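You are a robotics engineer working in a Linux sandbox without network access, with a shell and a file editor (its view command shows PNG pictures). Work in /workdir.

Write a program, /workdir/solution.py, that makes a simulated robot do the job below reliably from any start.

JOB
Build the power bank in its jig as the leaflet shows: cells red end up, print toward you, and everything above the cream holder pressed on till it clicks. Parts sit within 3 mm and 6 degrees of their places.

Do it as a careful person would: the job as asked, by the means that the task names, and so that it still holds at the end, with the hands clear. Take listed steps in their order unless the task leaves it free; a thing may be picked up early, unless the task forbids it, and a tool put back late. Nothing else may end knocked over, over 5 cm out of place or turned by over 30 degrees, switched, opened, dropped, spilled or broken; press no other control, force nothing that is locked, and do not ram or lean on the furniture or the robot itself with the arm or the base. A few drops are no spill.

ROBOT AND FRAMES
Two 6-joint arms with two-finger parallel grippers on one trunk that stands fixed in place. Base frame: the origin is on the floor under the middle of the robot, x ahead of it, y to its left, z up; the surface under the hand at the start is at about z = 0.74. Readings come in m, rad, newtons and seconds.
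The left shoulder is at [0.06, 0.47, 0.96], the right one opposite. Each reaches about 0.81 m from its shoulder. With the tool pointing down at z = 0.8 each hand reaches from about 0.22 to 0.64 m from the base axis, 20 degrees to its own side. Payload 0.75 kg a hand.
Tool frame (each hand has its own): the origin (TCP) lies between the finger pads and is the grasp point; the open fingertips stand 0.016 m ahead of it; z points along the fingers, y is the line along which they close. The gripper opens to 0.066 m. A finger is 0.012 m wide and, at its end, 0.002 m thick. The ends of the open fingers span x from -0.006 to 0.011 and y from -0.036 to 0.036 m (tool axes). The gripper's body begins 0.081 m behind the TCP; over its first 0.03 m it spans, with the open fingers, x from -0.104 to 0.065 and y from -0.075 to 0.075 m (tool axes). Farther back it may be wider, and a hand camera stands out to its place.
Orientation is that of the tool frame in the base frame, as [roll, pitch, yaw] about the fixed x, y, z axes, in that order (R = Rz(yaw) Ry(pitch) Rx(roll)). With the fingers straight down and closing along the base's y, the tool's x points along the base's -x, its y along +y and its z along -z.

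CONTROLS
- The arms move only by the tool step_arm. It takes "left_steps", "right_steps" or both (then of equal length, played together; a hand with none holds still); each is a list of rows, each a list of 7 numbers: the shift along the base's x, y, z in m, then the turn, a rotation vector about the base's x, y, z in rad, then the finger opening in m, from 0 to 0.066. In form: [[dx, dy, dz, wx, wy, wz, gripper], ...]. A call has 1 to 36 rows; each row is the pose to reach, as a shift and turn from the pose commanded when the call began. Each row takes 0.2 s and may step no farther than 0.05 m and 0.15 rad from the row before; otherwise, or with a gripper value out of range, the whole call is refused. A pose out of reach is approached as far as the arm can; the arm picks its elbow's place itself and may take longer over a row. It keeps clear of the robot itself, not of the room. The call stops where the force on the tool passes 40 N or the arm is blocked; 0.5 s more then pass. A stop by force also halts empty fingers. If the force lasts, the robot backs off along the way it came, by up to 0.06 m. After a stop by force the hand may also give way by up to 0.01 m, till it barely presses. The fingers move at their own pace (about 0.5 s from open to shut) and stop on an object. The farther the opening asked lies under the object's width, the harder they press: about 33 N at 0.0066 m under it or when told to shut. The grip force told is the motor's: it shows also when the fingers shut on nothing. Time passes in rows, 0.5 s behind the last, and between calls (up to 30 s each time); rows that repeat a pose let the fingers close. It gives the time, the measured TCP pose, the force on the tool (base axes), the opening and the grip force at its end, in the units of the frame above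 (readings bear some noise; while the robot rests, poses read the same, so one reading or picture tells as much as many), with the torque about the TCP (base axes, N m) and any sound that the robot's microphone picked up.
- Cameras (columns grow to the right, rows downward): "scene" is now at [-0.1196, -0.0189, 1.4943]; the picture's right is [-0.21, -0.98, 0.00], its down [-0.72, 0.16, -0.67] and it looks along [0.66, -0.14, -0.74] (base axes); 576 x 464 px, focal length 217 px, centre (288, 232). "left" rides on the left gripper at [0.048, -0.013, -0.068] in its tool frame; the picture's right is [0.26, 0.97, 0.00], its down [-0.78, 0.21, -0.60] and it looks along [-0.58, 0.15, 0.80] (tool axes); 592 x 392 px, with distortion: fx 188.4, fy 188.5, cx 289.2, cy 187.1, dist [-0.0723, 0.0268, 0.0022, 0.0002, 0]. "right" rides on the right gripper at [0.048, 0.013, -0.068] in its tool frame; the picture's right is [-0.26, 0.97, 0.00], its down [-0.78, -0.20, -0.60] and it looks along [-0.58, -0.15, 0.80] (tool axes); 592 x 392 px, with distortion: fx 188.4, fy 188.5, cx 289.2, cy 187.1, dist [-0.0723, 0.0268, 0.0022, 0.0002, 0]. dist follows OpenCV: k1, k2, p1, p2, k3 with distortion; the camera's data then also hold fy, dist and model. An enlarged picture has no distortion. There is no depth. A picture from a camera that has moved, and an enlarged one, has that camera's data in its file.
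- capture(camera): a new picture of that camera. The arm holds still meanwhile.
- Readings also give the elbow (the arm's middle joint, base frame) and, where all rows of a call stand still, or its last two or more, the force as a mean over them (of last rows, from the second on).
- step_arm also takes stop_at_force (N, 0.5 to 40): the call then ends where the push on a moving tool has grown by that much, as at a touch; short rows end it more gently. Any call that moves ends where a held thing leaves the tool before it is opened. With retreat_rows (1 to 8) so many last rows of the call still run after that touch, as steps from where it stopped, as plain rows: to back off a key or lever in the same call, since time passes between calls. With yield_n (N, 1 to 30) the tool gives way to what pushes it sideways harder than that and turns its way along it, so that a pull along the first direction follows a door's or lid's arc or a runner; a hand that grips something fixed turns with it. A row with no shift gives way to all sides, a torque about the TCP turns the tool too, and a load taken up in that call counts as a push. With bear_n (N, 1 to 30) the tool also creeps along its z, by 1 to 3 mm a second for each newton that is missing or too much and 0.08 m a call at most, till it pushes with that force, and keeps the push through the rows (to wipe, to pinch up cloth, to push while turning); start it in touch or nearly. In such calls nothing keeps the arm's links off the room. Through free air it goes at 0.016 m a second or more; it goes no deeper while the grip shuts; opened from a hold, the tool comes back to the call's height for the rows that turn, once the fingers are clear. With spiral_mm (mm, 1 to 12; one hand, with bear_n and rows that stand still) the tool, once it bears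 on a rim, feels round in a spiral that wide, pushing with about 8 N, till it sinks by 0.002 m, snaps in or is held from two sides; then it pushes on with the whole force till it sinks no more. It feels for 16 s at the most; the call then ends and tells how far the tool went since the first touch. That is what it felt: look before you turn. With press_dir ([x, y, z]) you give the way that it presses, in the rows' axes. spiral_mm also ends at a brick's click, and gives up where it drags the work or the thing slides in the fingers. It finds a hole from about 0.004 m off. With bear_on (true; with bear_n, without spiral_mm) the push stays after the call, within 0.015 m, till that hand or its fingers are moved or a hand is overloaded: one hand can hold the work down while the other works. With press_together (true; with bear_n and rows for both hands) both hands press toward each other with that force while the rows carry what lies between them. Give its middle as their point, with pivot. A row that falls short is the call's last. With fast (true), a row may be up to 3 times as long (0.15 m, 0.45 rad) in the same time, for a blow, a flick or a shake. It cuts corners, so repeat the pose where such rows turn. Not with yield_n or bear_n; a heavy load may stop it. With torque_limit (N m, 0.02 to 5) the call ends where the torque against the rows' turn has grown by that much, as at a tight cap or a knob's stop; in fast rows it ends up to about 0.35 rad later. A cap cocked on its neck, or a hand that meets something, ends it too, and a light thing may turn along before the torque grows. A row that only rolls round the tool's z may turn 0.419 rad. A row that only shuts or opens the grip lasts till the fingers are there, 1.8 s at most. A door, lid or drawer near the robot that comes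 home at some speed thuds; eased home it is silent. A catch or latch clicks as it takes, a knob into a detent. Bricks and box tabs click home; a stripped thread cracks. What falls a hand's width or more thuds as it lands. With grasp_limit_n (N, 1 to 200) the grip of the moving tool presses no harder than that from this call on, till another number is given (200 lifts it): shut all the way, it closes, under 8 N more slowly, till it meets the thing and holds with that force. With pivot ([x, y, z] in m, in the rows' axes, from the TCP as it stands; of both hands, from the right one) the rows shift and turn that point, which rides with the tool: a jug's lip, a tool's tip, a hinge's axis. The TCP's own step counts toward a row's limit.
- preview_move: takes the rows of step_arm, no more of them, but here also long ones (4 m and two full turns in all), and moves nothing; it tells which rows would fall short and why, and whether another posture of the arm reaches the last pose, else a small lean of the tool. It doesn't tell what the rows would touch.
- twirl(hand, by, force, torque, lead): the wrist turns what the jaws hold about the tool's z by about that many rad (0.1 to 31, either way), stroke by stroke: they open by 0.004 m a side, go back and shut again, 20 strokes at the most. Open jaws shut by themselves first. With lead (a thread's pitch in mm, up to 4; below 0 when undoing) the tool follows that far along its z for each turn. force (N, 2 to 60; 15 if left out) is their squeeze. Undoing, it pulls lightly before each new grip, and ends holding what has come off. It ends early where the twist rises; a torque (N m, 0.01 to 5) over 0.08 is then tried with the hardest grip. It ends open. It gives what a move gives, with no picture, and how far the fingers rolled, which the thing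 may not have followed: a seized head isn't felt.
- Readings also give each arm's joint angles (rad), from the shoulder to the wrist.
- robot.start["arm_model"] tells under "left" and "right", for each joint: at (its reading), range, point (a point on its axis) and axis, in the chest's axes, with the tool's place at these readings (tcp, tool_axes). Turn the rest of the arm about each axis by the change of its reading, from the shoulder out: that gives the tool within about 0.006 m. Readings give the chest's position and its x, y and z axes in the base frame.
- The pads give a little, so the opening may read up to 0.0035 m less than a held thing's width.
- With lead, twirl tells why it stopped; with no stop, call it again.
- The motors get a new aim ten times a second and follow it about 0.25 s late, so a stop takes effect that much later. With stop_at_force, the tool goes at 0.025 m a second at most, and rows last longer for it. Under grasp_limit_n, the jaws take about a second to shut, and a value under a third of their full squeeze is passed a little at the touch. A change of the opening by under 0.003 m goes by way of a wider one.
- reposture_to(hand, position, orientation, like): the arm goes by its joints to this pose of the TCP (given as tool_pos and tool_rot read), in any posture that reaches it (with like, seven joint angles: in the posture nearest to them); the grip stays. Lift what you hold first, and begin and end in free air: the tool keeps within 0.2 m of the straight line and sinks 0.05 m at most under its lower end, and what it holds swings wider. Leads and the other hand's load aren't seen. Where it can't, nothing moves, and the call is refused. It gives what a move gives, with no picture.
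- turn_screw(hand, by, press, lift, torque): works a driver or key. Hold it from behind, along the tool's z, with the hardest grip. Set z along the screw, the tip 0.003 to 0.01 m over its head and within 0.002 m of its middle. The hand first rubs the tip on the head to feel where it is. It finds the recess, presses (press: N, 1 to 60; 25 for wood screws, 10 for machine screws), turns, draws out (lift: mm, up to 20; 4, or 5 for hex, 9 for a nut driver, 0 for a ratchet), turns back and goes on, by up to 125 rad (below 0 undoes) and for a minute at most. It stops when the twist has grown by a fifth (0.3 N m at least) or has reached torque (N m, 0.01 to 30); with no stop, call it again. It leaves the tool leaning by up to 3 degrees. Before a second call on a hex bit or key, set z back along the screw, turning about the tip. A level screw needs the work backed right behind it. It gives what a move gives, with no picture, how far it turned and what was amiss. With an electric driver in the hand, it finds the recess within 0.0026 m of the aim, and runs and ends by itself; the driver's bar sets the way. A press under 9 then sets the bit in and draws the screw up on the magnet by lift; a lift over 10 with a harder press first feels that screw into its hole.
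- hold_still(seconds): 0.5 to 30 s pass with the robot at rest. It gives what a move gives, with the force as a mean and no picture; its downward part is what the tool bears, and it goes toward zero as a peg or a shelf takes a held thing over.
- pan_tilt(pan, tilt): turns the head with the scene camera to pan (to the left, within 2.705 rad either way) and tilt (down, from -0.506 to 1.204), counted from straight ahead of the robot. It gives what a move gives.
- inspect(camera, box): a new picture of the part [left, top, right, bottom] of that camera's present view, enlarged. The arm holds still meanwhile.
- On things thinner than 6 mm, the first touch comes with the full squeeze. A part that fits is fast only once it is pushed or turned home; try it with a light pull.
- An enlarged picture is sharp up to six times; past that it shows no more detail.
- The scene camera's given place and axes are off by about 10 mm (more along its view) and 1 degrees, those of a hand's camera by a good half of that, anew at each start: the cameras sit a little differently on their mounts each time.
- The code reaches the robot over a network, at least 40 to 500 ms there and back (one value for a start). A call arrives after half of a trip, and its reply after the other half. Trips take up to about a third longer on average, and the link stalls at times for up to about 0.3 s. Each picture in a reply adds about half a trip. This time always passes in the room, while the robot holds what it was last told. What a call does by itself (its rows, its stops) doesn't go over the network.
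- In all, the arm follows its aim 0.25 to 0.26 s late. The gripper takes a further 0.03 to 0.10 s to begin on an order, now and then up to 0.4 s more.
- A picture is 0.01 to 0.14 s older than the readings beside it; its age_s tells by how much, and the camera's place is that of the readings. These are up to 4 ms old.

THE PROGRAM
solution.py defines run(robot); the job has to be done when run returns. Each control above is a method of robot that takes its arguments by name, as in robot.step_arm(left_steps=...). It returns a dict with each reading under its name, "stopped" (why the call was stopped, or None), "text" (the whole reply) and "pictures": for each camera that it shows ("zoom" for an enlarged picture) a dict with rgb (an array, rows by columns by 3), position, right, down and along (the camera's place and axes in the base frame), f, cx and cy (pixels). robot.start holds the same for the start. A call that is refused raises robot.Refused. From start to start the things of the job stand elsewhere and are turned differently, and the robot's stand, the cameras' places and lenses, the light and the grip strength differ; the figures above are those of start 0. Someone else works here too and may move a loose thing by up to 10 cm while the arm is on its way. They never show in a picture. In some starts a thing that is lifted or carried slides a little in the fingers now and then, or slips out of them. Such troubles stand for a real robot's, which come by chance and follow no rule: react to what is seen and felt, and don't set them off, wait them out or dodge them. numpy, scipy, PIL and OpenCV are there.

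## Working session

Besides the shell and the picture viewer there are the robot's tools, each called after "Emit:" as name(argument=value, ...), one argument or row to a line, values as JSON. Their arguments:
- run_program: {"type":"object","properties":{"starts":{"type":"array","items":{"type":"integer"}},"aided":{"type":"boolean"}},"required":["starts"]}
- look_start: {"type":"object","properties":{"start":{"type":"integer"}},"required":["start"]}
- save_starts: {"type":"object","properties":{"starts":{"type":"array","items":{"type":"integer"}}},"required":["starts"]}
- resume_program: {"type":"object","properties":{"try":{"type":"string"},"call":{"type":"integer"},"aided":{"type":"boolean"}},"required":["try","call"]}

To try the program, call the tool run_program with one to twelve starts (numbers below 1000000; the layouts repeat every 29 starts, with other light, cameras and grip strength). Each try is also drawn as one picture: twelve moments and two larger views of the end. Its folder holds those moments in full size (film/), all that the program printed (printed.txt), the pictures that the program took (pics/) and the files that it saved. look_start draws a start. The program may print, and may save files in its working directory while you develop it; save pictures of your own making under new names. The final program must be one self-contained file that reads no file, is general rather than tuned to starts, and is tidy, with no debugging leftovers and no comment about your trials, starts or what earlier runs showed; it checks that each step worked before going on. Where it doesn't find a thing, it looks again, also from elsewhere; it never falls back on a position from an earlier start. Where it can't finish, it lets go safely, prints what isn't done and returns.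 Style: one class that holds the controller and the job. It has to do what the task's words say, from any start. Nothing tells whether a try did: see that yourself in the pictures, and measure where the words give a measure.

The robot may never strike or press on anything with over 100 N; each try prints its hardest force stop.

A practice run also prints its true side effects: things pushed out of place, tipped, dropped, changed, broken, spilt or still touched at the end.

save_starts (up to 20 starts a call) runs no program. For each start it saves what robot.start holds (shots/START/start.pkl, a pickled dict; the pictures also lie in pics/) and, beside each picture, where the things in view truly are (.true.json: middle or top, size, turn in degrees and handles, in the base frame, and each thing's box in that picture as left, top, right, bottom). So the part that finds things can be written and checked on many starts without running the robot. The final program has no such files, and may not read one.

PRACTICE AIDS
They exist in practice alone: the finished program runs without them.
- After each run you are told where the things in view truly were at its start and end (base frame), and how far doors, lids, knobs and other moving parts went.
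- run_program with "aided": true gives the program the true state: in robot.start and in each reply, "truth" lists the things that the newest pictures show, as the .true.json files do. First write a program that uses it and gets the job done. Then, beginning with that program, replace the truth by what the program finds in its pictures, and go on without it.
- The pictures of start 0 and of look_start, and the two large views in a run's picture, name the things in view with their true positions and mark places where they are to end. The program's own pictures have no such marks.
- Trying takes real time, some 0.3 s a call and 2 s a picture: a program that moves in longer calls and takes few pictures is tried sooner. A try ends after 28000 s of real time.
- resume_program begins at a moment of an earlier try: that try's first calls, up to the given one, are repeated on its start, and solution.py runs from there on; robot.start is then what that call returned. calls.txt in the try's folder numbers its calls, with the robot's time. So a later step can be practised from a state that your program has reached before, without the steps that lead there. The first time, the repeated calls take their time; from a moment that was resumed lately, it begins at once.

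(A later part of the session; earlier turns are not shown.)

```bash
cd /workdir/src; cat f_job.py
```

```text
# ---------------------------------------------------------------- the controller

MOUNT = pose(Rotation.from_matrix([[-0.2557, -0.776, -0.5766], [0.9668, -0.2052, -0.1526], [0, -0.5964, 0.8027]]).as_matrix(), (0.0475, 0.0127, -0.068))
LEARNING = np.array([0.5, 0.6, 0.35, 0.15, 0.15, 0.15])
PARKED = np.array([-0.15, -0.45, 1.75, 0, 1.6, 0])


class Snag(Exception):
    """A step did not work out."""


class PowerBankBuilder:
    def __init__(self, robot):
        self.robot = robot
        self.random = np.random.default_rng(0)
        self.arms = [self.new_arm("right", 1), self.new_arm("left", -1)]
        self.lenses = robot.start["pictures"]
        self.room = pose(turn(Z * np.pi / 2), (-0.065, -0.6225, -0.748))
        self.head = EYE
        self.things = []
        self.clicks = 0
        self.note(robot.start)

    # ------------------------------------------------------------ talking to the robot

    @staticmethod
    def new_arm(name, side):
        mirror = np.diag([1, side, 1, 1]) @ MOUNT @ np.diag([side, 1, 1, 1])
        return Record(name=name, signs=np.array([side, 1, 1, side, 1, side]), shoulder=np.array([0.06, -0.47 * side, 0.96]),
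                      mount=mirror, eye=mirror, base=EYE, bias=np.zeros(6), sightings=[], trim=np.zeros((2, 6)), ways=np.zeros(6),
                      width=WIDEST, held=None)

    def note(self, reply):
        """Takes in a reply's readings."""
        for arm in self.arms:
            if arm.name + "_tool_pos" in reply:
                rot = Rotation.from_euler("xyz", reply[arm.name + "_tool_rot"]).as_matrix()
                arm.counted = np.array(reply[arm.name + "_joint angles"])[READ] * arm.signs
                arm.joints = joints_for(pose(rot, reply[arm.name + "_tool_pos"] - arm.shoulder), arm.counted, 0.08 * MM, 0.002)
                arm.opening = reply[arm.name + "_gripper_width"]
                if arm.held:
                    arm.held.pose = self.tool(arm) @ inverse(arm.grasp)
        return reply

    def call(self, control, **arguments):
        return self.note(getattr(self.robot, control)(**arguments))

    def other(self, arm):
        return self.arms[arm is self.arms[0]]

    def tool(self, arm, joints=None):
        """The tool's true pose in the station's frame."""
        return arm.base @ chain((arm.joints if joints is None else joints) + arm.bias)[0]

    def postures(self, arm, tools):
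        return joint_solutions(inverse(arm.base) @ tools) - arm.bias

    def posture_near(self, arm, tools, joints):
        """Of the two postures for each tool pose, the one nearer to these joints."""
        both = self.postures(arm, tools)
        first = np.abs(both[..., 0, :] - joints).sum(-1) < np.abs(both[..., 1, :] - joints).sum(-1)
        return np.where(first[..., None], both[..., 0, :], both[..., 1, :])

    # ------------------------------------------------------------ moving

    def lead(self, arm, joints, ways):
        """How far the joints' aims must lead them so that they move these ways (-1 to 1)."""
        torques = weight_torques(joints)
        trim = np.where(ways > 0, arm.trim[1], arm.trim[0])
        return ways * (DRAG + LOADED_DRAG * np.abs(torques)) - SAG * torques + np.abs(ways) * trim

    def play(self, arm, aims, width=None, **options):
        """Plays joint aims as rows of step_arm."""
        arm.width = arm.width if width is None else float(np.clip(width, 0, WIDEST))
        start = chain(arm.aim)[0]
        rows = np.c_[offset(start, chain(np.array(aims))[0]), np.full(len(aims), arm.width)]
        reply = self.call("step_arm", **{arm.name + "_steps": rows.tolist()}, **options)
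        arm.aim = arm.joints if "commanded pose is now" in (reply["stopped"] or "") else aims[-1]
        return reply

    def grip(self, arm, width, **options):
        return self.play(arm, [arm.aim], width, **options)

    def swing(self, arm, joints):
        """Goes to a posture through free air."""
        arm.ways = np.sign(joints - arm.joints)
        arm.trim *= 0.5
        aim = np.clip(joints + self.lead(arm, joints, 0.7 * arm.ways), LOWEST + 0.005, HIGHEST - 0.005)
        tool = chain(aim)[0]
        self.call("reposture_to", hand=arm.name, position=(tool[:3, 3] + arm.shoulder).tolist(),
                  orientation=Rotation.from_matrix(tool[:3, :3]).as_euler("xyz").tolist(), like=np.insert(aim * arm.signs, 2, 0).tolist())
        arm.aim = aim

    def follow(self, arm, path, width=None, learn=True):
        """Leads the joints along a path, taking up each joint's slack where it turns back."""
        last, lag, aims = arm.joints, arm.aim - arm.joints, []
        ways, driven = arm.ways.copy(), np.zeros(6, bool)
        for joints in path:
            moving = np.abs(joints - last) > 0.0004
            ways = np.where(moving, np.sign(joints - last), ways)
            driven |= moving
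            lag = np.where(driven, self.lead(arm, joints, ways * np.where(ways == arm.ways, 1, 0.8)), lag)
            if not aims:
                aims.append(arm.joints + lag)
            aims.append(joints + lag)
            last = np.where(moving, joints, last)
        reply = self.play(arm, aims, width)
        arm.ways = ways
        if learn:
            missing = LEARNING * np.clip(arm.aim - arm.joints - self.lead(arm, arm.joints, ways), -0.008, 0.008)
            arm.trim[(ways > 0).astype(int), np.arange(6)] += np.where(driven, missing, 0)
        return reply

    def straight(self, arm, start, goal, pace):
        """The joint path from a posture straight to a tool pose, in steps of pace metres at most."""
        begin = self.tool(arm, start)
        step = offset(begin, goal)
        rows = int(np.clip(np.ceil(max(np.linalg.norm(step[:3]), 0.2 * np.linalg.norm(step[3:])) / pace), 1, 34))
        return self.posture_near(arm, nudged(begin, np.outer(np.arange(1, rows + 1) / rows, step)), start)

    def glide(self, arm, goal, pace=8 * MM, width=None, learn=True):
        path = self.straight(arm, arm.joints, goal, pace)
        if leeway(path).min() < 0:
            raise Snag("the way leads out of reach")
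        return self.follow(arm, path, width, learn)

    def settle(self, arm, goal, tolerance, point=PAD, tries=4):
        """Corrects the arm until a point of the tool is where the goal has it, within a tolerance along x, y and z."""
        scale = np.r_[np.broadcast_to(tolerance, 3), [0.025] * 3]
        for attempt in range(tries + 1):
            tool = self.tool(arm)
            miss = np.r_[carry(goal, point) - carry(tool, point), offset(tool, goal)[3:]] / scale
            if np.linalg.norm(miss) < 1 or attempt == tries:
                return np.linalg.norm(miss)
            rows = np.kron(np.eye(2), arm.base[:3, :3]) @ jacobian(arm.joints + arm.bias, point) / scale[:, None]
            self.follow(arm, [arm.joints + np.linalg.solve(rows.T @ rows + np.eye(6) / 0.025 ** 2, rows.T @ miss)])

    def arm_solids(self, arm):
        """The hand, the forearm and what the hand holds, as (shape, pose) pairs."""
        _, axes, points = chain(arm.joints + arm.bias)
        forearm = arm.base @ pose(np.column_stack([np.cross(axes[2], axes[3]), axes[2], axes[3]]), points[2])
        return self.hand_solids(arm) + [(FOREARM_SHAPE, forearm)] + ([(arm.held.part.shape, arm.held.pose)] if arm.held else [])

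    def put(self, thing, m):
        """Takes a thing to be at this pose, also within the hand that holds it."""
        thing.pose = m
        for arm in self.arms:
            if arm.held is thing:
                arm.grasp = inverse(m) @ self.tool(arm)

    def lying(self, but=None):
        """The things that no hand holds, as (shape, pose) pairs."""
        return [(thing.part.shape, thing.pose) for thing in self.things if thing is not but and all(thing is not arm.held for arm in self.arms)]

    def obstacles(self, but=None, arm=None):
        """All that is in a hand's way; with an arm, the other arm too."""
        return placed((ROOM, EYE), (STATION, EYE), (BASE, EYE), *self.lying(but), *(self.arm_solids(self.other(arm)) if arm else []))

    def arm_gaps(self, arm, joints, solids):
        """How far the arm and its load stay from the solids in these postures."""
        tools, _, points = chain(joints + arm.bias)
        tools, points = arm.base @ tools, carry(arm.base, points)
        forearm = points[:, 2:3] + np.linspace(0, 1, 8)[:, None] * (points[:, 3:4] - points[:, 2:3])
        gaps = np.minimum(hand_gaps(tools, arm.opening, solids), distances(forearm, solids, 0.07).min(1) - 0.045)
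        if arm.held:
            gaps = np.minimum(gaps, distances(carry(tools @ inverse(arm.grasp), arm.held.part.points), solids).min(1))
        return gaps

    def way_to(self, arm, goal, solids):
        """Postures by way of which the arm gets to the goal without touching anything."""
        start = arm.joints
        ends = self.arm_gaps(arm, np.array([start, goal]), solids)
        tips = self.tool(arm, np.array([start, goal]))[:, :3, 3]

        def free(a, b, margin):
            path = np.linspace(a, b, int(np.abs(b - a).max() / 0.04) + 3)
            away = np.linalg.norm(self.tool(arm, path)[:, None, :3, 3] - tips, axis=2)
            return (self.arm_gaps(arm, path, solids) > np.minimum((ends - MM + 0.12 * away).min(1), margin)).all()

        def raised(joints, by):
            return np.clip(joints + by * np.array([0, -1, 0.25, 0, 0, 0]), LOWEST + 0.05, HIGHEST - 0.05)

        for margin in (16 * MM, 8 * MM):
            routes = [[], [raised((start + goal) / 2, 0.2)], [raised((start + goal) / 2, 0.45)]]
            routes += [[raised(start, by), raised(goal, by)] for by in (0.12, 0.25, 0.5, 0.8)]
            routes += [[raised(end, self.random.uniform(0.05, 0.7)) + self.random.normal(0, 0.12, 6) * [1, 0, 1, 1, 1, 0] for end in (start, goal)] for _ in range(25)]
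            for route in routes:
                stops = np.clip([start] + route + [goal], LOWEST, HIGHEST)
                if all(free(a, b, margin) for a, b in zip(stops, stops[1:])):
                    return stops
        raise Snag("there is no free way for the %s arm" % arm.name)

    def travel(self, arm, goal):
        """Takes the arm to a posture, in swings that stay near straight lines."""
        stops = self.way_to(arm, goal, self.obstacles(arm=arm))
        for a, b in zip(stops, stops[1:]):
            for pieces in range(1, 6):
                tips = self.tool(arm, np.linspace(a, b, 8 * pieces + 1))[:, :3, 3]
                bows = np.array([tips[8 * i:8 * i + 9] - np.linspace(tips[8 * i], tips[8 * i + 8], 9) for i in range(pieces)])
                if np.linalg.norm(bows, axis=2).max() < 0.13 and bows[..., 2].min() > -0.03:
                    break
            for joints in np.linspace(a, b, pieces + 1)[1:]:
                self.swing(arm, joints)

    def park(self, arm):
        if np.abs(arm.joints - PARKED).max() > 0.1:
            self.travel(arm, PARKED)

    # ------------------------------------------------------------ looking

    def hand_solids(self, arm):
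        return [(body, self.tool(arm)) for body in (fingers_shape(arm.opening), PALM_SHAPE)]

    def look(self, arm, points=None):
        """A picture from a hand's camera (the scene camera, without an arm), enlarged to frame the points."""
        name = arm.name if arm else "scene"
        lens = self.lenses[name]
        size = np.array(lens["rgb"].shape[1::-1])
        low, high = np.zeros(2), size
        if points is not None:
            local = carry(inverse(self.tool(arm) @ arm.eye if arm else self.head), points.reshape(-1, 3))
            flat = np.clip(local[:, :2] / np.maximum(local[:, 2:], 0.01), -1.6, 1.6)
            k1, k2 = lens.get("dist", (0, 0))[:2]
            square = np.square(flat).sum(1, keepdims=True)
            pixels = np.clip(lens["f"] * flat * (1 + k1 * square + k2 * square ** 2) + [lens["cx"], lens["cy"]], 0, size)
            span = size * np.clip((np.ptp(pixels, axis=0) / size).max(), 1 / 6, 1)
            low = np.clip((pixels.min(0) + pixels.max(0) - span) / 2, 0, size - span)
            high = low + span
        pic = picture(self.call("inspect", camera=name, box=np.r_[low, high].round().astype(int).tolist())["pictures"]["zoom"])
        if arm:
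            arm.joints = joints_for(shifted(pic.pose @ inverse(arm.mount), -arm.shoulder), arm.counted, 0.08 * MM, 0.001)
        pic.pose = self.tool(arm) @ arm.eye if arm else self.head
        pic.hands = [body for each in self.arms for body in self.arm_solids(each)[:1 if each is arm else 3]]
        pic.blockers = placed(*pic.hands).planes
        return pic

    def look_at(self, arm, thing, also=np.zeros((0, 3))):
        """A picture of a thing and of some more points, with all that may hide the thing."""
        middle = carry(thing.pose, thing.part.middle)
        pic = self.look(arm, np.vstack([middle + (carry(thing.pose, thing.part.points) - middle) * 1.15, middle + 0.02 * np.r_[np.eye(3), -np.eye(3)], also]))
        pic.blockers = np.vstack([placed(*pic.hands, *self.lying(thing), (BASE, EYE)).planes, placed((STATION, EYE)).planes[1:]])
        return pic

    def vantages(self, arm, target, distance, zeniths=(0, 50 * DEG), n=1500):
        """Postures from which the hand's camera sees a point above the fingertips."""
        zenith, azimuth, roll = self.random.uniform([zeniths[0], -np.pi, -np.pi], [zeniths[1], np.pi, np.pi], (n, 3)).T
        rot = turn(np.outer(azimuth, Z)) @ turn(np.outer(np.pi + zenith, Y)) @ turn(np.outer(roll, Z))
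        cameras = pose(rot @ turn(-0.38 * X), target - distance * rot[:, :, 2])
        joints = self.postures(arm, cameras @ inverse(arm.eye)).reshape(-1, 6)
        return joints[leeway(joints) > 0.4]

    # ------------------------------------------------------------ calibration

    def find_station(self):
        """Finds the station with the scene camera, and so where the robot stands."""
        told = picture(self.lenses["scene"]).pose
        for cover in (spread([0.05, 0.03, 0.01], [0.02, 0.02, 0.03]), spread(0.005, 0.01)):
            self.head = self.room @ told
            self.stand()
            pic = self.look(None, STATION.corners[0] * 1.1)
            found = locate(STATION, EYE, pic, cover, 20000)
            self.head = inverse(found.pose) @ self.head
            step = offset(found.pose, EYE)
            self.room = pose(turn(step[5] * Z), step[:3] * [1, 1, 0]) @ self.room
        self.stand()
        return found

    def stand(self):
        for arm in self.arms:
            arm.base = self.room @ pose(at=arm.shoulder)

    def find_fingers(self, arm):
        """Finds how the hand's camera sits, from the fingers in its pictures."""
        found = Record(pose=EYE, cover=about(spread(6 * MM, 0.008), EYE, arm.mount[:3, 3]))
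        for width in (0.03, WIDEST):
            self.grip(arm, width)
            pic = self.look(arm, carry(self.tool(arm), np.array([(0, y, z) for y in (-0.04, 0.04) for z in (-0.025, 0.03)])))
            pic.pose, pic.blockers = arm.mount, pic.blockers[:0]
            found = locate(fingers_shape(arm.opening), found.pose, pic, found.cover + spread(0.2 * MM, 0.001), 4000)
        arm.eye = inverse(found.pose) @ arm.mount
        arm.fingers = inverse(arm.eye), np.linalg.inv(np.linalg.cholesky(found.cover + spread(0.2 * MM, 0.002)))
        return found

    def sight_station(self, arm):
        """Takes the station in the hand camera's view as one more measurement of the arm."""
        pic = self.look(arm)
        doubt = 0.15 if len(arm.sightings) > 3 else 1
        found = locate(STATION, EYE, pic, about(spread(0.015 * doubt, 0.04 * doubt), EYE, pic.pose[:3, 3]), 5000)
        if found.match > 0.45 and found.seen > 80:
            cover = found.cover + about(spread(0.3 * MM, 0.0015), EYE, pic.pose[:3, 3])
            arm.sightings.append((arm.joints, inverse(pic.pose) @ found.pose, np.linalg.inv(np.linalg.cholesky(cover))))
            self.adjust(arm)
        return found

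    def adjust(self, arm):
        """Fits the joints' zeros, the camera's mount and the shoulder's place to all sightings."""
        joints, stations, weights = map(np.array, zip(*arm.sightings))
        eye, base = inverse(arm.fingers[0]), self.room @ pose(at=arm.shoulder)
        usual = np.array([0.01] * 3 + [0.04] * 3 + [0.015, 0.015, 0.004, 0.004, 0.004, 0.02])

        def misfit(p):
            arm.bias, arm.base, arm.eye = p[:6], nudged(base, p[6:12]), nudged(EYE, p[12:]) @ eye
            misses = weights @ offset(EYE, self.tool(arm, joints) @ arm.eye @ stations)[..., None]
            return np.r_[misses.ravel(), p[:12] / usual, arm.fingers[1] @ p[12:]]

        return misfit(least_squares(misfit, np.zeros(18), loss="soft_l1", f_scale=2, x_scale=0.01, diff_step=None, max_nfev=30).x)

    def calibrate(self, arm):
        side = arm.signs[0]
        for x, y in ((150, -150), (0, 0), (50, -100), (-50, -150), (0, 0), (150, -100), (-70, -100), (0, -50)):
            target = np.array([x if side > 0 else -x - 180, y, 0]) * MM
            joints = self.vantages(arm, target, 0.3)
            tools = self.tool(arm, joints)
            joints = joints[(carry(tools, SKIN[::4, :3])[..., 2].min(1) > 0.14) & (hand_gaps(tools, WIDEST, placed((ROOM, EYE))) > 0.015)]
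            novelty = np.min([np.linalg.norm(np.sin((joints - before[0]) / 2), axis=1) for before in arm.sightings or [(PARKED,)]], axis=0)
            self.swing(arm, joints[np.argmax(novelty - 0.08 * np.abs(joints - arm.joints).sum(1))])
            found = self.sight_station(arm)
            print(arm.name, arm.joints.round(2), round(found.match, 2), found.seen, (offset(EYE, found.pose) * 1e3).round(1))
        self.swing(arm, PARKED)

    def prepare(self):
        self.stand()
        for arm in self.arms:
            self.swing(arm, PARKED)
        print(self.find_station().match, self.room[:3, 3])
        for arm in self.arms:
            found = self.find_fingers(arm)
            print(found.match, (offset(EYE, found.pose) * 1e3).round(1))
            self.calibrate(arm)
            print((arm.bias * 1e3).round(1), (offset(self.room @ pose(at=arm.shoulder), arm.base) * 1e3).round(1), self.adjust(arm).std())
```

```bash
cd /workdir/src; cat g_plan.py h_handle.py build.py
```

```text
    # ------------------------------------------------------------ planning grasps
    # A part gets from grasp to grasp by being set down on the table or by being handed over.
    # Costs stand for risk; they are infinite for what can't be done.

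    def reach_costs(self, arm, *tools):
        """The cost of passing through these tool poses, for both wrist postures."""
        joints = self.postures(arm, np.array(tools))
        room = np.where(np.abs(np.diff(joints, axis=0)).max((0, -1)) < 0.9, leeway(joints).min(0), 0)
        return np.where(room > 0.1, (0.3 / np.maximum(room, 0.1)) ** 2, np.inf)

    def pick_costs(self, arm, tools, widths, room, solids):
        """The cost of coming to these tool poses and of lifting from them, and the opening to come with."""
        back = tools @ pose(at=-RUN_IN * Z)
        costs = self.reach_costs(arm, back, tools, shifted(tools, LIFT * Z)).min(-1)
        ok = np.flatnonzero(np.isfinite(costs) & (carry(tools, PALM_SHAPE.corners.reshape(-1, 3))[..., 2].min(1) > TABLE))
        run_in = np.minimum(*[hand_gaps(tools[ok] @ pose(at=-by * Z), widths[ok] + 2 * SPARES[1], solids) for by in (0.015, RUN_IN)])
        ok, run_in = ok[run_in > -MM], run_in[run_in > -MM]
        openings = np.minimum(widths[ok] + 2 * SPARES[:, None], WIDEST)
        risks = np.array([gap_cost(np.minimum(hand_gaps(tools[ok], opening, solids), run_in)) + gap_cost(own[ok]) for opening, own in zip(openings, room)])
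        total, best = np.full(len(tools), np.inf), widths.copy()
        total[ok], best[ok] = costs[ok] + risks.min(0), openings[risks.argmin(0), np.arange(len(ok))]
        return total, best

    def pick_table(self, arm, part, poses, solids):
        """pick_costs for the part at each of these poses, each of its like turns and each grasp."""
        tools = (poses[:, None] @ part.turns)[:, :, None] @ part.grasps
        repeats = len(poses) * len(part.turns)
        costs, openings = self.pick_costs(arm, tools.reshape(-1, 4, 4), np.tile(part.widths, repeats), np.tile(part.room, repeats), solids)
        return costs.reshape(tools.shape[:3]), openings.reshape(tools.shape[:3])

    def seat_costs(self, arm, part, seat, grasps, widths, solids):
        """The poses in which the part may enter its seat (turned alike, leaning), and their cost with each grasp."""
        goals = (seat @ LEANS[:, None] @ part.turns).reshape(-1, 4, 4)
        tools = (goals[:, None] @ grasps).reshape(-1, 4, 4)
        costs = 3 * self.reach_costs(arm, shifted(tools, part.release / 2 * Z), shifted(tools, (part.entry + HOVER) * Z)).min(-1)
        ok = np.flatnonzero(np.isfinite(costs))
        openings, high = np.tile(widths, len(goals))[ok] + 2 * SPARES[0], shifted(tools[ok], part.release * Z)
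        costs[ok] += gap_cost(np.minimum(*[hand_gaps(high @ pose(at=-by * Z), openings, solids) for by in (0, 0.012)]))
        costs[ok] += 0.15 * gap_cost(np.maximum(hand_gaps(tools[ok], openings, solids), 0)) + 1.5 * (1 - tools[ok, 2, 0])
        return goals, costs.reshape(len(goals), -1) + 40 * np.abs(goals[:, 1:2, 2])

    @staticmethod
    def pass_costs(part, grasps, widths, taken):
        """The cost of handing the part from these grasps to the part's grasp number taken, for each like turn."""
        tools = (inverse(part.turns @ part.grasps[taken])[:, None] @ grasps).reshape(-1, 4, 4)
        ok = np.flatnonzero(tools[:, 2, 2] < 0.35)
        taker = placed((fingers_shape(part.widths[taken] + 2 * SPARES[1]), EYE), (fingers_shape(part.widths[taken]), EYE), (PALM_SHAPE, EYE), (WRIST_SHAPE, EYE))
        costs = np.full(len(tools), np.inf)
        costs[ok] = 3 + 2 * gap_cost(np.minimum(*[hand_gaps(tools[ok], np.tile(widths, len(part.turns))[ok] + by, taker) for by in (0, 2 * SPARES[0])]) - MM)
        costs[ok] += 1 + tools[ok, 2, 2]
        return costs.reshape(len(part.turns), -1)

    def free_spot(self, part, solids, height=0.0):
        """A place over the table, between the arms, as far as may be from all things."""
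        spots = np.array([(x, y, TABLE + 0.035) for x in np.arange(-0.12, 0.121, 0.02) for y in np.arange(-0.4, -0.245, 0.02)])
        spots[:, 0] += (self.arms[0].base[0, 3] + self.arms[1].base[0, 3]) / 2
        things = np.array([carry(m, body.corners.mean((0, 1))) for body, m in self.lying()] + [Z]).reshape(-1, 3)
        sizes = np.array([np.ptp(body.corners.reshape(-1, 3), axis=0).max() / 2 for body, _ in self.lying()] + [0])
        clear = (np.linalg.norm(spots[:, None, :2] - things[:, :2], axis=2) - sizes).min(1) - part.size.max() / 2
        reach = np.max([np.linalg.norm(spots[:, :2] - arm.base[:2, 3], axis=1) for arm in self.arms], 0)
        return spots[np.argmax(np.minimum(clear, 0.04) + 0.3 * np.minimum(clear, 0.14) - 0.5 * np.maximum(reach, 0.53) - 0.1 * np.abs(spots[:, 1] + 0.3))] * [1, 1, 0]

    def resting_places(self, part, spot):
        """The part's safe poses on the table at a spot."""
        places = (ROUND[:, None] @ np.array(part.rests).reshape(-1, 4, 4))[:1 if len(part.turns) > 2 else None].reshape(-1, 4, 4)
        at = spot - carry(places, part.middle)
        at[:, 2] = TABLE - carry(places, part.points)[..., 2].min(1, initial=1)
        return shifted(places, at)

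    def chart(self, thing, seat):
        """For each hand and grasp, what it still costs to get the thing to the seat."""
        part, solids = thing.part, self.obstacles(thing)
        places = self.resting_places(part, self.free_spot(part, solids))
        rest = np.array([self.pick_table(arm, part, places, solids)[0].min(1) for arm in self.arms])
        values = np.array([self.seat_costs(arm, part, seat, part.grasps, part.widths, solids)[1].min(0) for arm in self.arms]) + part.costs
        for _ in range(3):
            from_rest = 3 + (rest + values[:, None]).min((0, 2))
            better = (rest + from_rest[:, None]).min(1, initial=np.inf)
            for giver in (0, 1):
                for taken in self.best_grasps(values[1 - giver]):
                    if taken not in part.passes:
                        part.passes[taken] = self.pass_costs(part, part.grasps, part.widths, taken).min(0)
                    better[giver] = np.minimum(better[giver], part.passes[taken] + values[1 - giver, taken])
            values = np.minimum(values, better + part.costs)
        return Record(seat=seat, solids=solids, values=values, places=places, from_rest=3 + (rest + values[:, None]).min((0, 2)))

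    @staticmethod
    def best_grasps(values, most=25):
        order = np.argsort(values)[:most]
        return order[np.isfinite(values[order])]

    def best_pick(self, thing, chart, arms=None):
        """The cheapest way to take up a thing that lies somewhere."""
        part, options = thing.part, []
        for index, arm in enumerate(self.arms):
            if arms is None or arm in arms:
                costs, openings = (table[0] for table in self.pick_table(arm, part, thing.pose[None], self.obstacles(thing)))
                costs = costs + chart.values[index] + self.random.uniform(0, thing.mishaps, costs.shape)
                like, i = np.unravel_index(costs.argmin(), costs.shape)
                options.append(Record(cost=costs[like, i], arm=arm, grasp=part.turns[like] @ part.grasps[i], width=part.widths[i], opening=openings[like, i]))
        return min(options, key=lambda option: option.cost)

    def best_move(self, arm, chart):
        """What best to do next with the thing that the arm holds: seat it, set it down or hand it over."""
        part, grasp, width = arm.held.part, arm.grasp[None], np.array([arm.grip_width])
        goals, costs = self.seat_costs(arm, part, chart.seat, grasp, width, chart.solids)
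        options = [Record(cost=costs.min(), action="seat", goal=goals[costs.argmin()])]
        goals = (chart.places[:, None] @ part.turns).reshape(-1, 4, 4)
        if len(goals):
            costs = self.pick_costs(arm, shifted(goals @ grasp, MM * Z), width.repeat(len(goals)), np.tile(SPARES[:, None], len(goals)), chart.solids)[0]
            costs += chart.from_rest.repeat(len(part.turns))
            options.append(Record(cost=costs.min(), action="rest", goal=goals[costs.argmin()]))
        values = chart.values[int(arm is self.arms[0])]
        for taken in self.best_grasps(values, 40):
            costs = self.pass_costs(part, grasp, width, taken)[:, 0] + values[taken] + self.random.uniform(0, arm.held.mishaps)
            options.append(Record(cost=costs.min(), action="pass", grasp=part.turns[costs.argmin()] @ part.grasps[taken], width=part.widths[taken]))
        return min(options, key=lambda option: option.cost)
    # ------------------------------------------------------------ handling parts

    def come_to(self, arm, *tools):
        """Travels to the first of some tool poses, in the posture that serves best for all of them."""
        joints = self.postures(arm, tools[0])
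        costs = self.reach_costs(arm, *tools) + 0.1 * np.nan_to_num(np.abs(joints - arm.joints).sum(1))
        if not np.isfinite(costs.min()):
            raise Snag("out of the %s arm's reach" % arm.name)
        self.travel(arm, joints[costs.argmin()])

    def relax(self, arm):
        """Takes the strain off the joints' friction, so that the arm does not creep."""
        arm.ways = np.zeros(6)
        self.play(arm, [arm.joints + self.lead(arm, arm.joints, arm.ways)])

    def find_in_hand(self, arm):
        """Measures how the held thing sits between the fingers."""
        thing, tool = arm.held, self.tool(arm)
        cover = about(turned(spread([1.5 * MM, 0.4 * MM, 1.5 * MM], [0.05, 0.06, 0.03]), tool[:3, :3]), thing.pose, carry(tool, PAD))
        found = locate(thing.part.shape, thing.pose, self.look_at(arm, thing), cover)
        self.trace("in hand", found, thing.pose, tool)
        if found.match > 0.4:
            self.put(thing, found.pose)
        return found

    def grasp(self, arm, thing, grasp, width, opening, doubt):
        """Comes up to a thing, takes aim by the hand's camera and closes the fingers on it."""
        body, back = thing.part.shape, pose(at=-RUN_IN * Z)
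        self.grip(arm, opening)
        self.come_to(arm, thing.pose @ grasp @ back, thing.pose @ grasp, shifted(thing.pose @ grasp, LIFT * Z))
        anchor, cover = thing.pose, about(doubt, thing.pose, carry(thing.pose, thing.part.middle))
        pictures = [self.look_at(arm, thing)]
        found = locate(body, anchor, pictures[0], cover, 3000)
        self.trace("far", found, anchor)
        if found.match < 0.4:
            raise Snag("the %s is not where it was" % thing.part.name)
        self.put(thing, found.pose)
        near = pose(at=-0.016 * Z)
        self.glide(arm, thing.pose @ grasp @ near)
        pictures.append(self.look_at(arm, thing))
        found = fit(body, thing.pose, pictures, cover, 2 * MM, anchor)
        self.trace("near", found, thing.pose)
        self.put(thing, found.pose)
        self.settle(arm, thing.pose @ grasp @ near, 1.8 * MM, tries=2)
        self.glide(arm, thing.pose @ grasp, 4 * MM)
        self.settle(arm, thing.pose @ grasp, 1.4 * MM)
        self.trace("at", None, thing.pose @ grasp, self.tool(arm))
        self.grip(arm, 0)
        print("   opening %.1f for %.1f" % (arm.opening / MM, width / MM))
        if not width - max(4.5 * MM, 0.1 * width) < arm.opening < width + 2.5 * MM:
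            self.let_go(arm, opening)
            raise Snag("the fingers missed the %s" % thing.part.name)
        tool = self.tool(arm)
        centred = shifted(thing.pose, tool[:3, 1] * (tool[:3, 1] @ (tool[:3, 3] - (thing.pose @ grasp)[:3, 3])))
        arm.held, arm.grasp, arm.grip_width = thing, inverse(centred) @ tool, width

    def let_go(self, arm, opening, away=RUN_IN):
        """Opens the fingers and draws them back."""
        self.grip(arm, opening)
        arm.held = None
        self.glide(arm, self.tool(arm) @ pose(at=-away * Z))

    def pick_up(self, thing, pick):
        self.grasp(pick.arm, thing, pick.grasp, pick.width, pick.opening, thing.doubt)
        self.glide(pick.arm, shifted(self.tool(pick.arm), LIFT * Z))
        self.find_in_hand(pick.arm)

    def set_down(self, arm, goal):
        thing, tool = arm.held, goal @ arm.grasp
        self.come_to(arm, shifted(tool, 0.025 * Z), tool)
        self.glide(arm, shifted(tool, 5 * MM * Z))
        self.settle(arm, shifted(tool, 5 * MM * Z), 2.5 * MM, tries=2)
        self.glide(arm, shifted(tool, -3 * MM * Z), 2 * MM, learn=False)
        self.trace("down", None, goal, thing.pose)
        at = shifted(goal, (thing.pose[:3, 3] - goal[:3, 3]) * [1, 1, 0])
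        self.let_go(arm, arm.grip_width + 2 * SPARES[2])
        thing.pose, thing.doubt = at, spread([2 * MM, 2 * MM, 1.5 * MM], [0.02, 0.02, 0.05])

    def meeting(self, giver, grasp):
        """A pose of the held thing, low over the table, at which both hands can hold it."""
        thing, taker = giver.held, self.other(giver)
        solids = self.obstacles()
        poses = pose(Rotation.random(4000, rng=self.random).as_matrix())
        poses = shifted(poses, self.free_spot(thing.part, solids) + self.random.uniform([-0.02, -0.03, 0.05], [0.02, 0.03, 0.16], (4000, 3)) - carry(poses, thing.part.middle))
        costs = 12 * carry(poses, thing.part.middle)[:, 2]
        for arm, g in ((giver, giver.grasp), (taker, grasp)):
            tools = poses @ g
            joints = np.nan_to_num(self.postures(arm, tools))
            costs += (self.reach_costs(arm, tools, tools @ pose(at=-RUN_IN * Z)) + 0.08 * np.abs(joints - arm.joints).sum(-1)).min(-1)
            costs += 2 * np.maximum(tools[:, 2, 2], 0) + np.maximum(tools[:, 0, 2] * arm.signs[0], -0.3)
        best = poses[self.best_grasps(costs, 150)]
        gaps = np.min([hand_gaps(best @ g @ pose(at=-by * Z), WIDEST, solids) for g in (giver.grasp, grasp) for by in (0, RUN_IN)]
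                      + [distances(carry(best, thing.part.points), solids).min(1)], 0)
        if not (gaps > 0.015).any():
            raise Snag("the hands find no place to meet")
        return best[np.argmax(gaps > 0.015)]

    def hand_over(self, giver, grasp, width):
        thing, taker = giver.held, self.other(giver)
        tool = self.meeting(giver, grasp) @ giver.grasp
        self.come_to(giver, tool, tool @ pose(at=-RUN_IN * Z))
        self.relax(giver)
        self.find_in_hand(giver)
        self.grasp(taker, thing, grasp, width, min(width + 2 * SPARES[1], WIDEST), spread(2.5 * MM, 0.03))
        giver.held = None
        self.let_go(giver, giver.grip_width + 2 * SPARES[1], 0.06)
        self.find_in_hand(taker)
        self.park(giver)

    def fetch(self, thing, seat):
        """Gets a thing into a hand in such a way that it can be seated; tells the hand and the pose to aim for."""
        chart = self.chart(thing, seat)
        for _ in range(8):
            arm = next((arm for arm in self.arms if arm.held), None)
            if arm is None:
                pick = self.best_pick(thing, chart)
                print("  pick", pick.arm.name, round(pick.cost, 1), carry(pick.grasp, PAD) * 1e3, pick.width)
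                if not np.isfinite(pick.cost):
                    raise Snag("there is no way to take the %s" % thing.part.name)
                self.park(self.other(pick.arm))
                self.pick_up(thing, pick)
                continue
            move = self.best_move(arm, chart)
            print("  move", arm.name, move.action, round(move.cost, 1))
            if not np.isfinite(move.cost):
                raise Snag("there is no way on with the %s" % thing.part.name)
            if move.action == "seat":
                return arm, move.goal
            if move.action == "rest":
                self.set_down(arm, move.goal)
            else:
                self.hand_over(arm, move.grasp, move.width)
        raise Snag("the %s does not get into a fit grasp" % thing.part.name)

    # ------------------------------------------------------------ seating parts

    def stack(self):
        return joined((BASE, EYE), *[(thing.part.shape, thing.pose) for thing in self.things if thing.seated])

    def watch(self, arm, target):
        """Sets a free hand's camera to look at a place on the jig from the side."""
        solids = self.obstacles(arm=arm)
        joints = np.vstack([self.vantages(arm, target, distance, (55 * DEG, 75 * DEG)) for distance in (0.17, 0.21, 0.26)])
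        eyes = (self.tool(arm, joints) @ arm.eye)[:, :3, 3]
        upright = (self.tool(arm, joints) @ arm.eye)[:, 2, 1]
        costs = 20 * np.linalg.norm(eyes - target, axis=1) + 0.15 * np.abs(joints - arm.joints).sum(1) + upright + 2 * unit(eyes - target)[:, 0] * -arm.signs[0]
        joints = joints[np.argsort(costs)[:80]]
        free = self.arm_gaps(arm, joints, solids) > 0.018
        if free.any():
            self.travel(arm, joints[free.argmax()])
            self.relax(arm)

    def register(self, arm, thing, seat):
        """A picture of a thing over its seat, by which the arm's frame is also set right against the stack."""
        frame = np.vstack([carry(seat, thing.part.points), seat[:3, 3] + 0.035 * np.array([X, -X, Y, -Y])])
        pic = self.look_at(arm, thing, frame)
        hiders, pic.blockers = pic.blockers, placed(*pic.hands, *([] if thing.seated else [(thing.part.shape, thing.pose)])).planes
        found = locate(self.stack(), EYE, pic, about(spread(1.2 * MM, 0.005), EYE, seat[:3, 3]))
        self.trace("stack " + arm.name, found, EYE, None, seat[:3, 3])
        if found.match > 0.4:
            arm.base, pic.pose = inverse(found.pose) @ arm.base, inverse(found.pose) @ pic.pose
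            if arm.held:
                thing.pose = inverse(found.pose) @ thing.pose
        pic.blockers = hiders
        return pic

    def measure(self, arm, seat, doubt):
        """Measures the held thing against the stack with both hands' cameras."""
        thing = arm.held
        pictures = [self.register(each, thing, seat) for each in (arm, self.other(arm))]
        cover = about(doubt, thing.pose, carry(self.tool(arm), PAD))
        found = fit(thing.part.shape, locate(thing.part.shape, thing.pose, pictures[0], cover).pose, pictures, cover, 2.5 * MM, thing.pose)
        self.trace("held", found, thing.pose)
        if found.match > 0.35:
            self.put(thing, found.pose)
        return found

    def insert(self, arm, goal, seat):
        """Leads the held thing into its seat and lets it go."""
        thing = arm.held
        part = thing.part

        def tool_at(height, aside=(0, 0)):
            return shifted(goal, [*aside, height]) @ arm.grasp

        def foot():
            return inverse(arm.grasp)[:3, 3]

        self.come_to(arm, tool_at(part.entry + HOVER), tool_at(part.release / 2))
        self.watch(self.other(arm), seat[:3, 3] + (part.entry + 0.01) * Z)
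        self.measure(arm, seat, spread(1.5 * MM, 0.04))
        self.glide(arm, tool_at(part.entry + 4 * MM), 3 * MM)
        self.measure(arm, seat, spread(0.8 * MM, 0.02))
        spots = np.mgrid[-3:3.1:0.25, -3:3.1:0.25].reshape(2, -1).T * MM
        chances, aside = 1 / (1 + np.square(spots / (0.9 * MM)).sum(1)) ** 2, np.zeros(2)
        for attempt in range(25):
            miss = self.settle(arm, tool_at(part.entry + 3.5 * MM, aside), [0.6 * MM, 0.6 * MM, 2.2 * MM], foot(), 3)
            before = thing.pose[:3, 3] - goal[:3, 3]
            reply = self.glide(arm, tool_at(part.entry - 6 * MM, aside), 2 * MM, learn=False)
            at = thing.pose[:3, 3] - goal[:3, 3]
            print("   peck", attempt, (aside * 1e3).round(1), round(miss, 1), (before * 1e3).round(1), (at * 1e3).round(1), (offset(goal, thing.pose)[3:] * 1e3).round(), reply[arm.name + "_force"], reply.get("sound", ""))
            if at[2] < part.entry - 2.2 * MM:
                break
            chances *= 1 - 0.85 * np.exp(-np.square((spots - at[:2]) / (0.6 * MM)).sum(1))
            aside = spots[chances.argmax()]
            self.glide(arm, tool_at(part.entry + 3.5 * MM, at[:2]), 5 * MM, learn=False)
        else:
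            raise Snag("the %s does not enter its seat" % part.name)
        heights = np.linspace(-3 * MM, part.release, 12)
        clear = hand_gaps(np.array([tool_at(max(h, 0)) for h in heights]), arm.grip_width + 2 * SPARES[0], self.obstacles()) > 0.5 * MM
        reply = self.glide(arm, tool_at(heights[np.argmax(clear) if clear.any() else -1], at[:2] * 0.5), 2 * MM, learn=False)
        print("   sunk", ((thing.pose[:3, 3] - goal[:3, 3]) * 1e3).round(1), (offset(goal, thing.pose)[3:] * 1e3).round(), reply[arm.name + "_force"], reply.get("sound", ""))
        self.let_go(arm, arm.grip_width + 2 * SPARES[0], 0.03)

    def inspect_seat(self, thing, seat):
        """How far a thing that was let go lies off its seat."""
        like = seat @ thing.part.turns
        seat = like[np.linalg.norm(offset(like, thing.pose)[:, 3:], axis=1).argmin()]
        thing.pose = shifted(seat, np.clip(thing.pose[2, 3] - seat[2, 3], 0, 0.004) / 2 * Z)
        pictures = [self.register(arm, thing, seat) for arm in self.arms]
        cover = spread([0.7 * MM, 0.7 * MM, 3 * MM], 0.03)
        found = fit(thing.part.shape, locate(thing.part.shape, thing.pose, pictures[1], cover).pose, pictures, cover, 2 * MM, thing.pose)
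        self.trace("seated", found, seat)
        thing.pose = found.pose
        return found

    def press(self, arm, point, force):
        """Presses down on a point with the shut fingertips."""
        tilt, way, roll = np.mgrid[25:66:8, -40:41:10, 0:360:90].reshape(3, -1) * DEG
        way += np.arctan2(*(point - arm.base[:3, 3])[1::-1])
        rot = turn(np.outer(way, Z)) @ turn(np.outer(np.pi - tilt, Y)) @ turn(np.outer(roll, Z))
        tips = TIP_EDGES[(rot[:, 2] @ TIP_EDGES.T).argmin(1)]
        tools = pose(rot, point - (rot @ tips[..., None])[..., 0])
        costs = self.reach_costs(arm, shifted(tools, 0.015 * Z), shifted(tools, -4 * MM * Z)).min(-1) + 2 * tilt + 0.3 * (1 - np.cos(roll))
        costs += gap_cost(hand_gaps(shifted(tools, 4 * MM * Z), 0, self.obstacles()))
        tool, tip = tools[costs.argmin()], tips[costs.argmin()]
        self.grip(arm, 0)
        self.come_to(arm, shifted(tool, 0.015 * Z), tool)
        self.glide(arm, shifted(tool, 5 * MM * Z), 4 * MM)
        self.settle(arm, shifted(tool, 5 * MM * Z), [MM, MM, 2.5 * MM], tip)
        self.glide(arm, shifted(tool, -4 * MM * Z), 3 * MM, learn=False)
        touching, before = arm.aim, carry(self.tool(arm), tip)
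        give = jacobian(arm.joints, tip)[:3].T @ (-Z) / STIFFNESS
        print("   press tilt %.0f roll %.0f touch" % (tilt[costs.argmin()] / DEG, roll[costs.argmin()] / DEG), ((before - point) * 1e3).round(1))
        last = 0
        for f in force:
            reply = self.play(arm, [touching + give * g for g in (*np.linspace(last, f, 4)[1:], f)])
            last = f
            print("    F", f, ((carry(self.tool(arm), tip) - before) * 1e3).round(1), reply[arm.name + "_force"], [l for l in reply["text"].split("\n") if "sound" in l or "heard" in l or "click" in l])
            if reply["stopped"] or "click" in reply["text"]:
                break
        self.play(arm, np.linspace(arm.aim, touching, 4)[1:])
        self.glide(arm, shifted(self.tool(arm), 0.02 * Z), learn=False)

    def trace(self, tag, found, before, frame=None, at=None):
        after = frame if found is None else found.pose
        step = offset(before, after)
        if at is not None:
            step[:3] = carry(after, at) - at
        if found is None:
            step[:3] = carry(after, PAD) - carry(before, PAD)
        elif frame is not None:
            step = (step.reshape(2, 3) @ frame[:3, :3]).ravel()
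        print("   %d %s" % (self.robot.n, tag), "" if found is None else "%.2f/%d" % (found.match, found.seen), (step[:3] * 1e3).round(1), (step[3:] * 1e3).round(),
              "" if found is None else "sd %s %s" % ((np.sqrt(np.diag(found.cover))[:3] * 1e3).round(1), (np.sqrt(np.diag(found.cover))[3:] * 1e3).round()))
import sys,glob
def source(extra=()):
    out=''
    for f in sorted(glob.glob('/workdir/src/[a-z]_*.py'))+list(extra):
        t=open(f).read().rstrip('\n')+'\n'
        out+=('' if not out else '\n' if t.startswith('    ') else '\n\n')+t
    return out
if __name__=='__main__':
    open('/workdir/solution.py','w').write(source(sys.argv[1:]))
```

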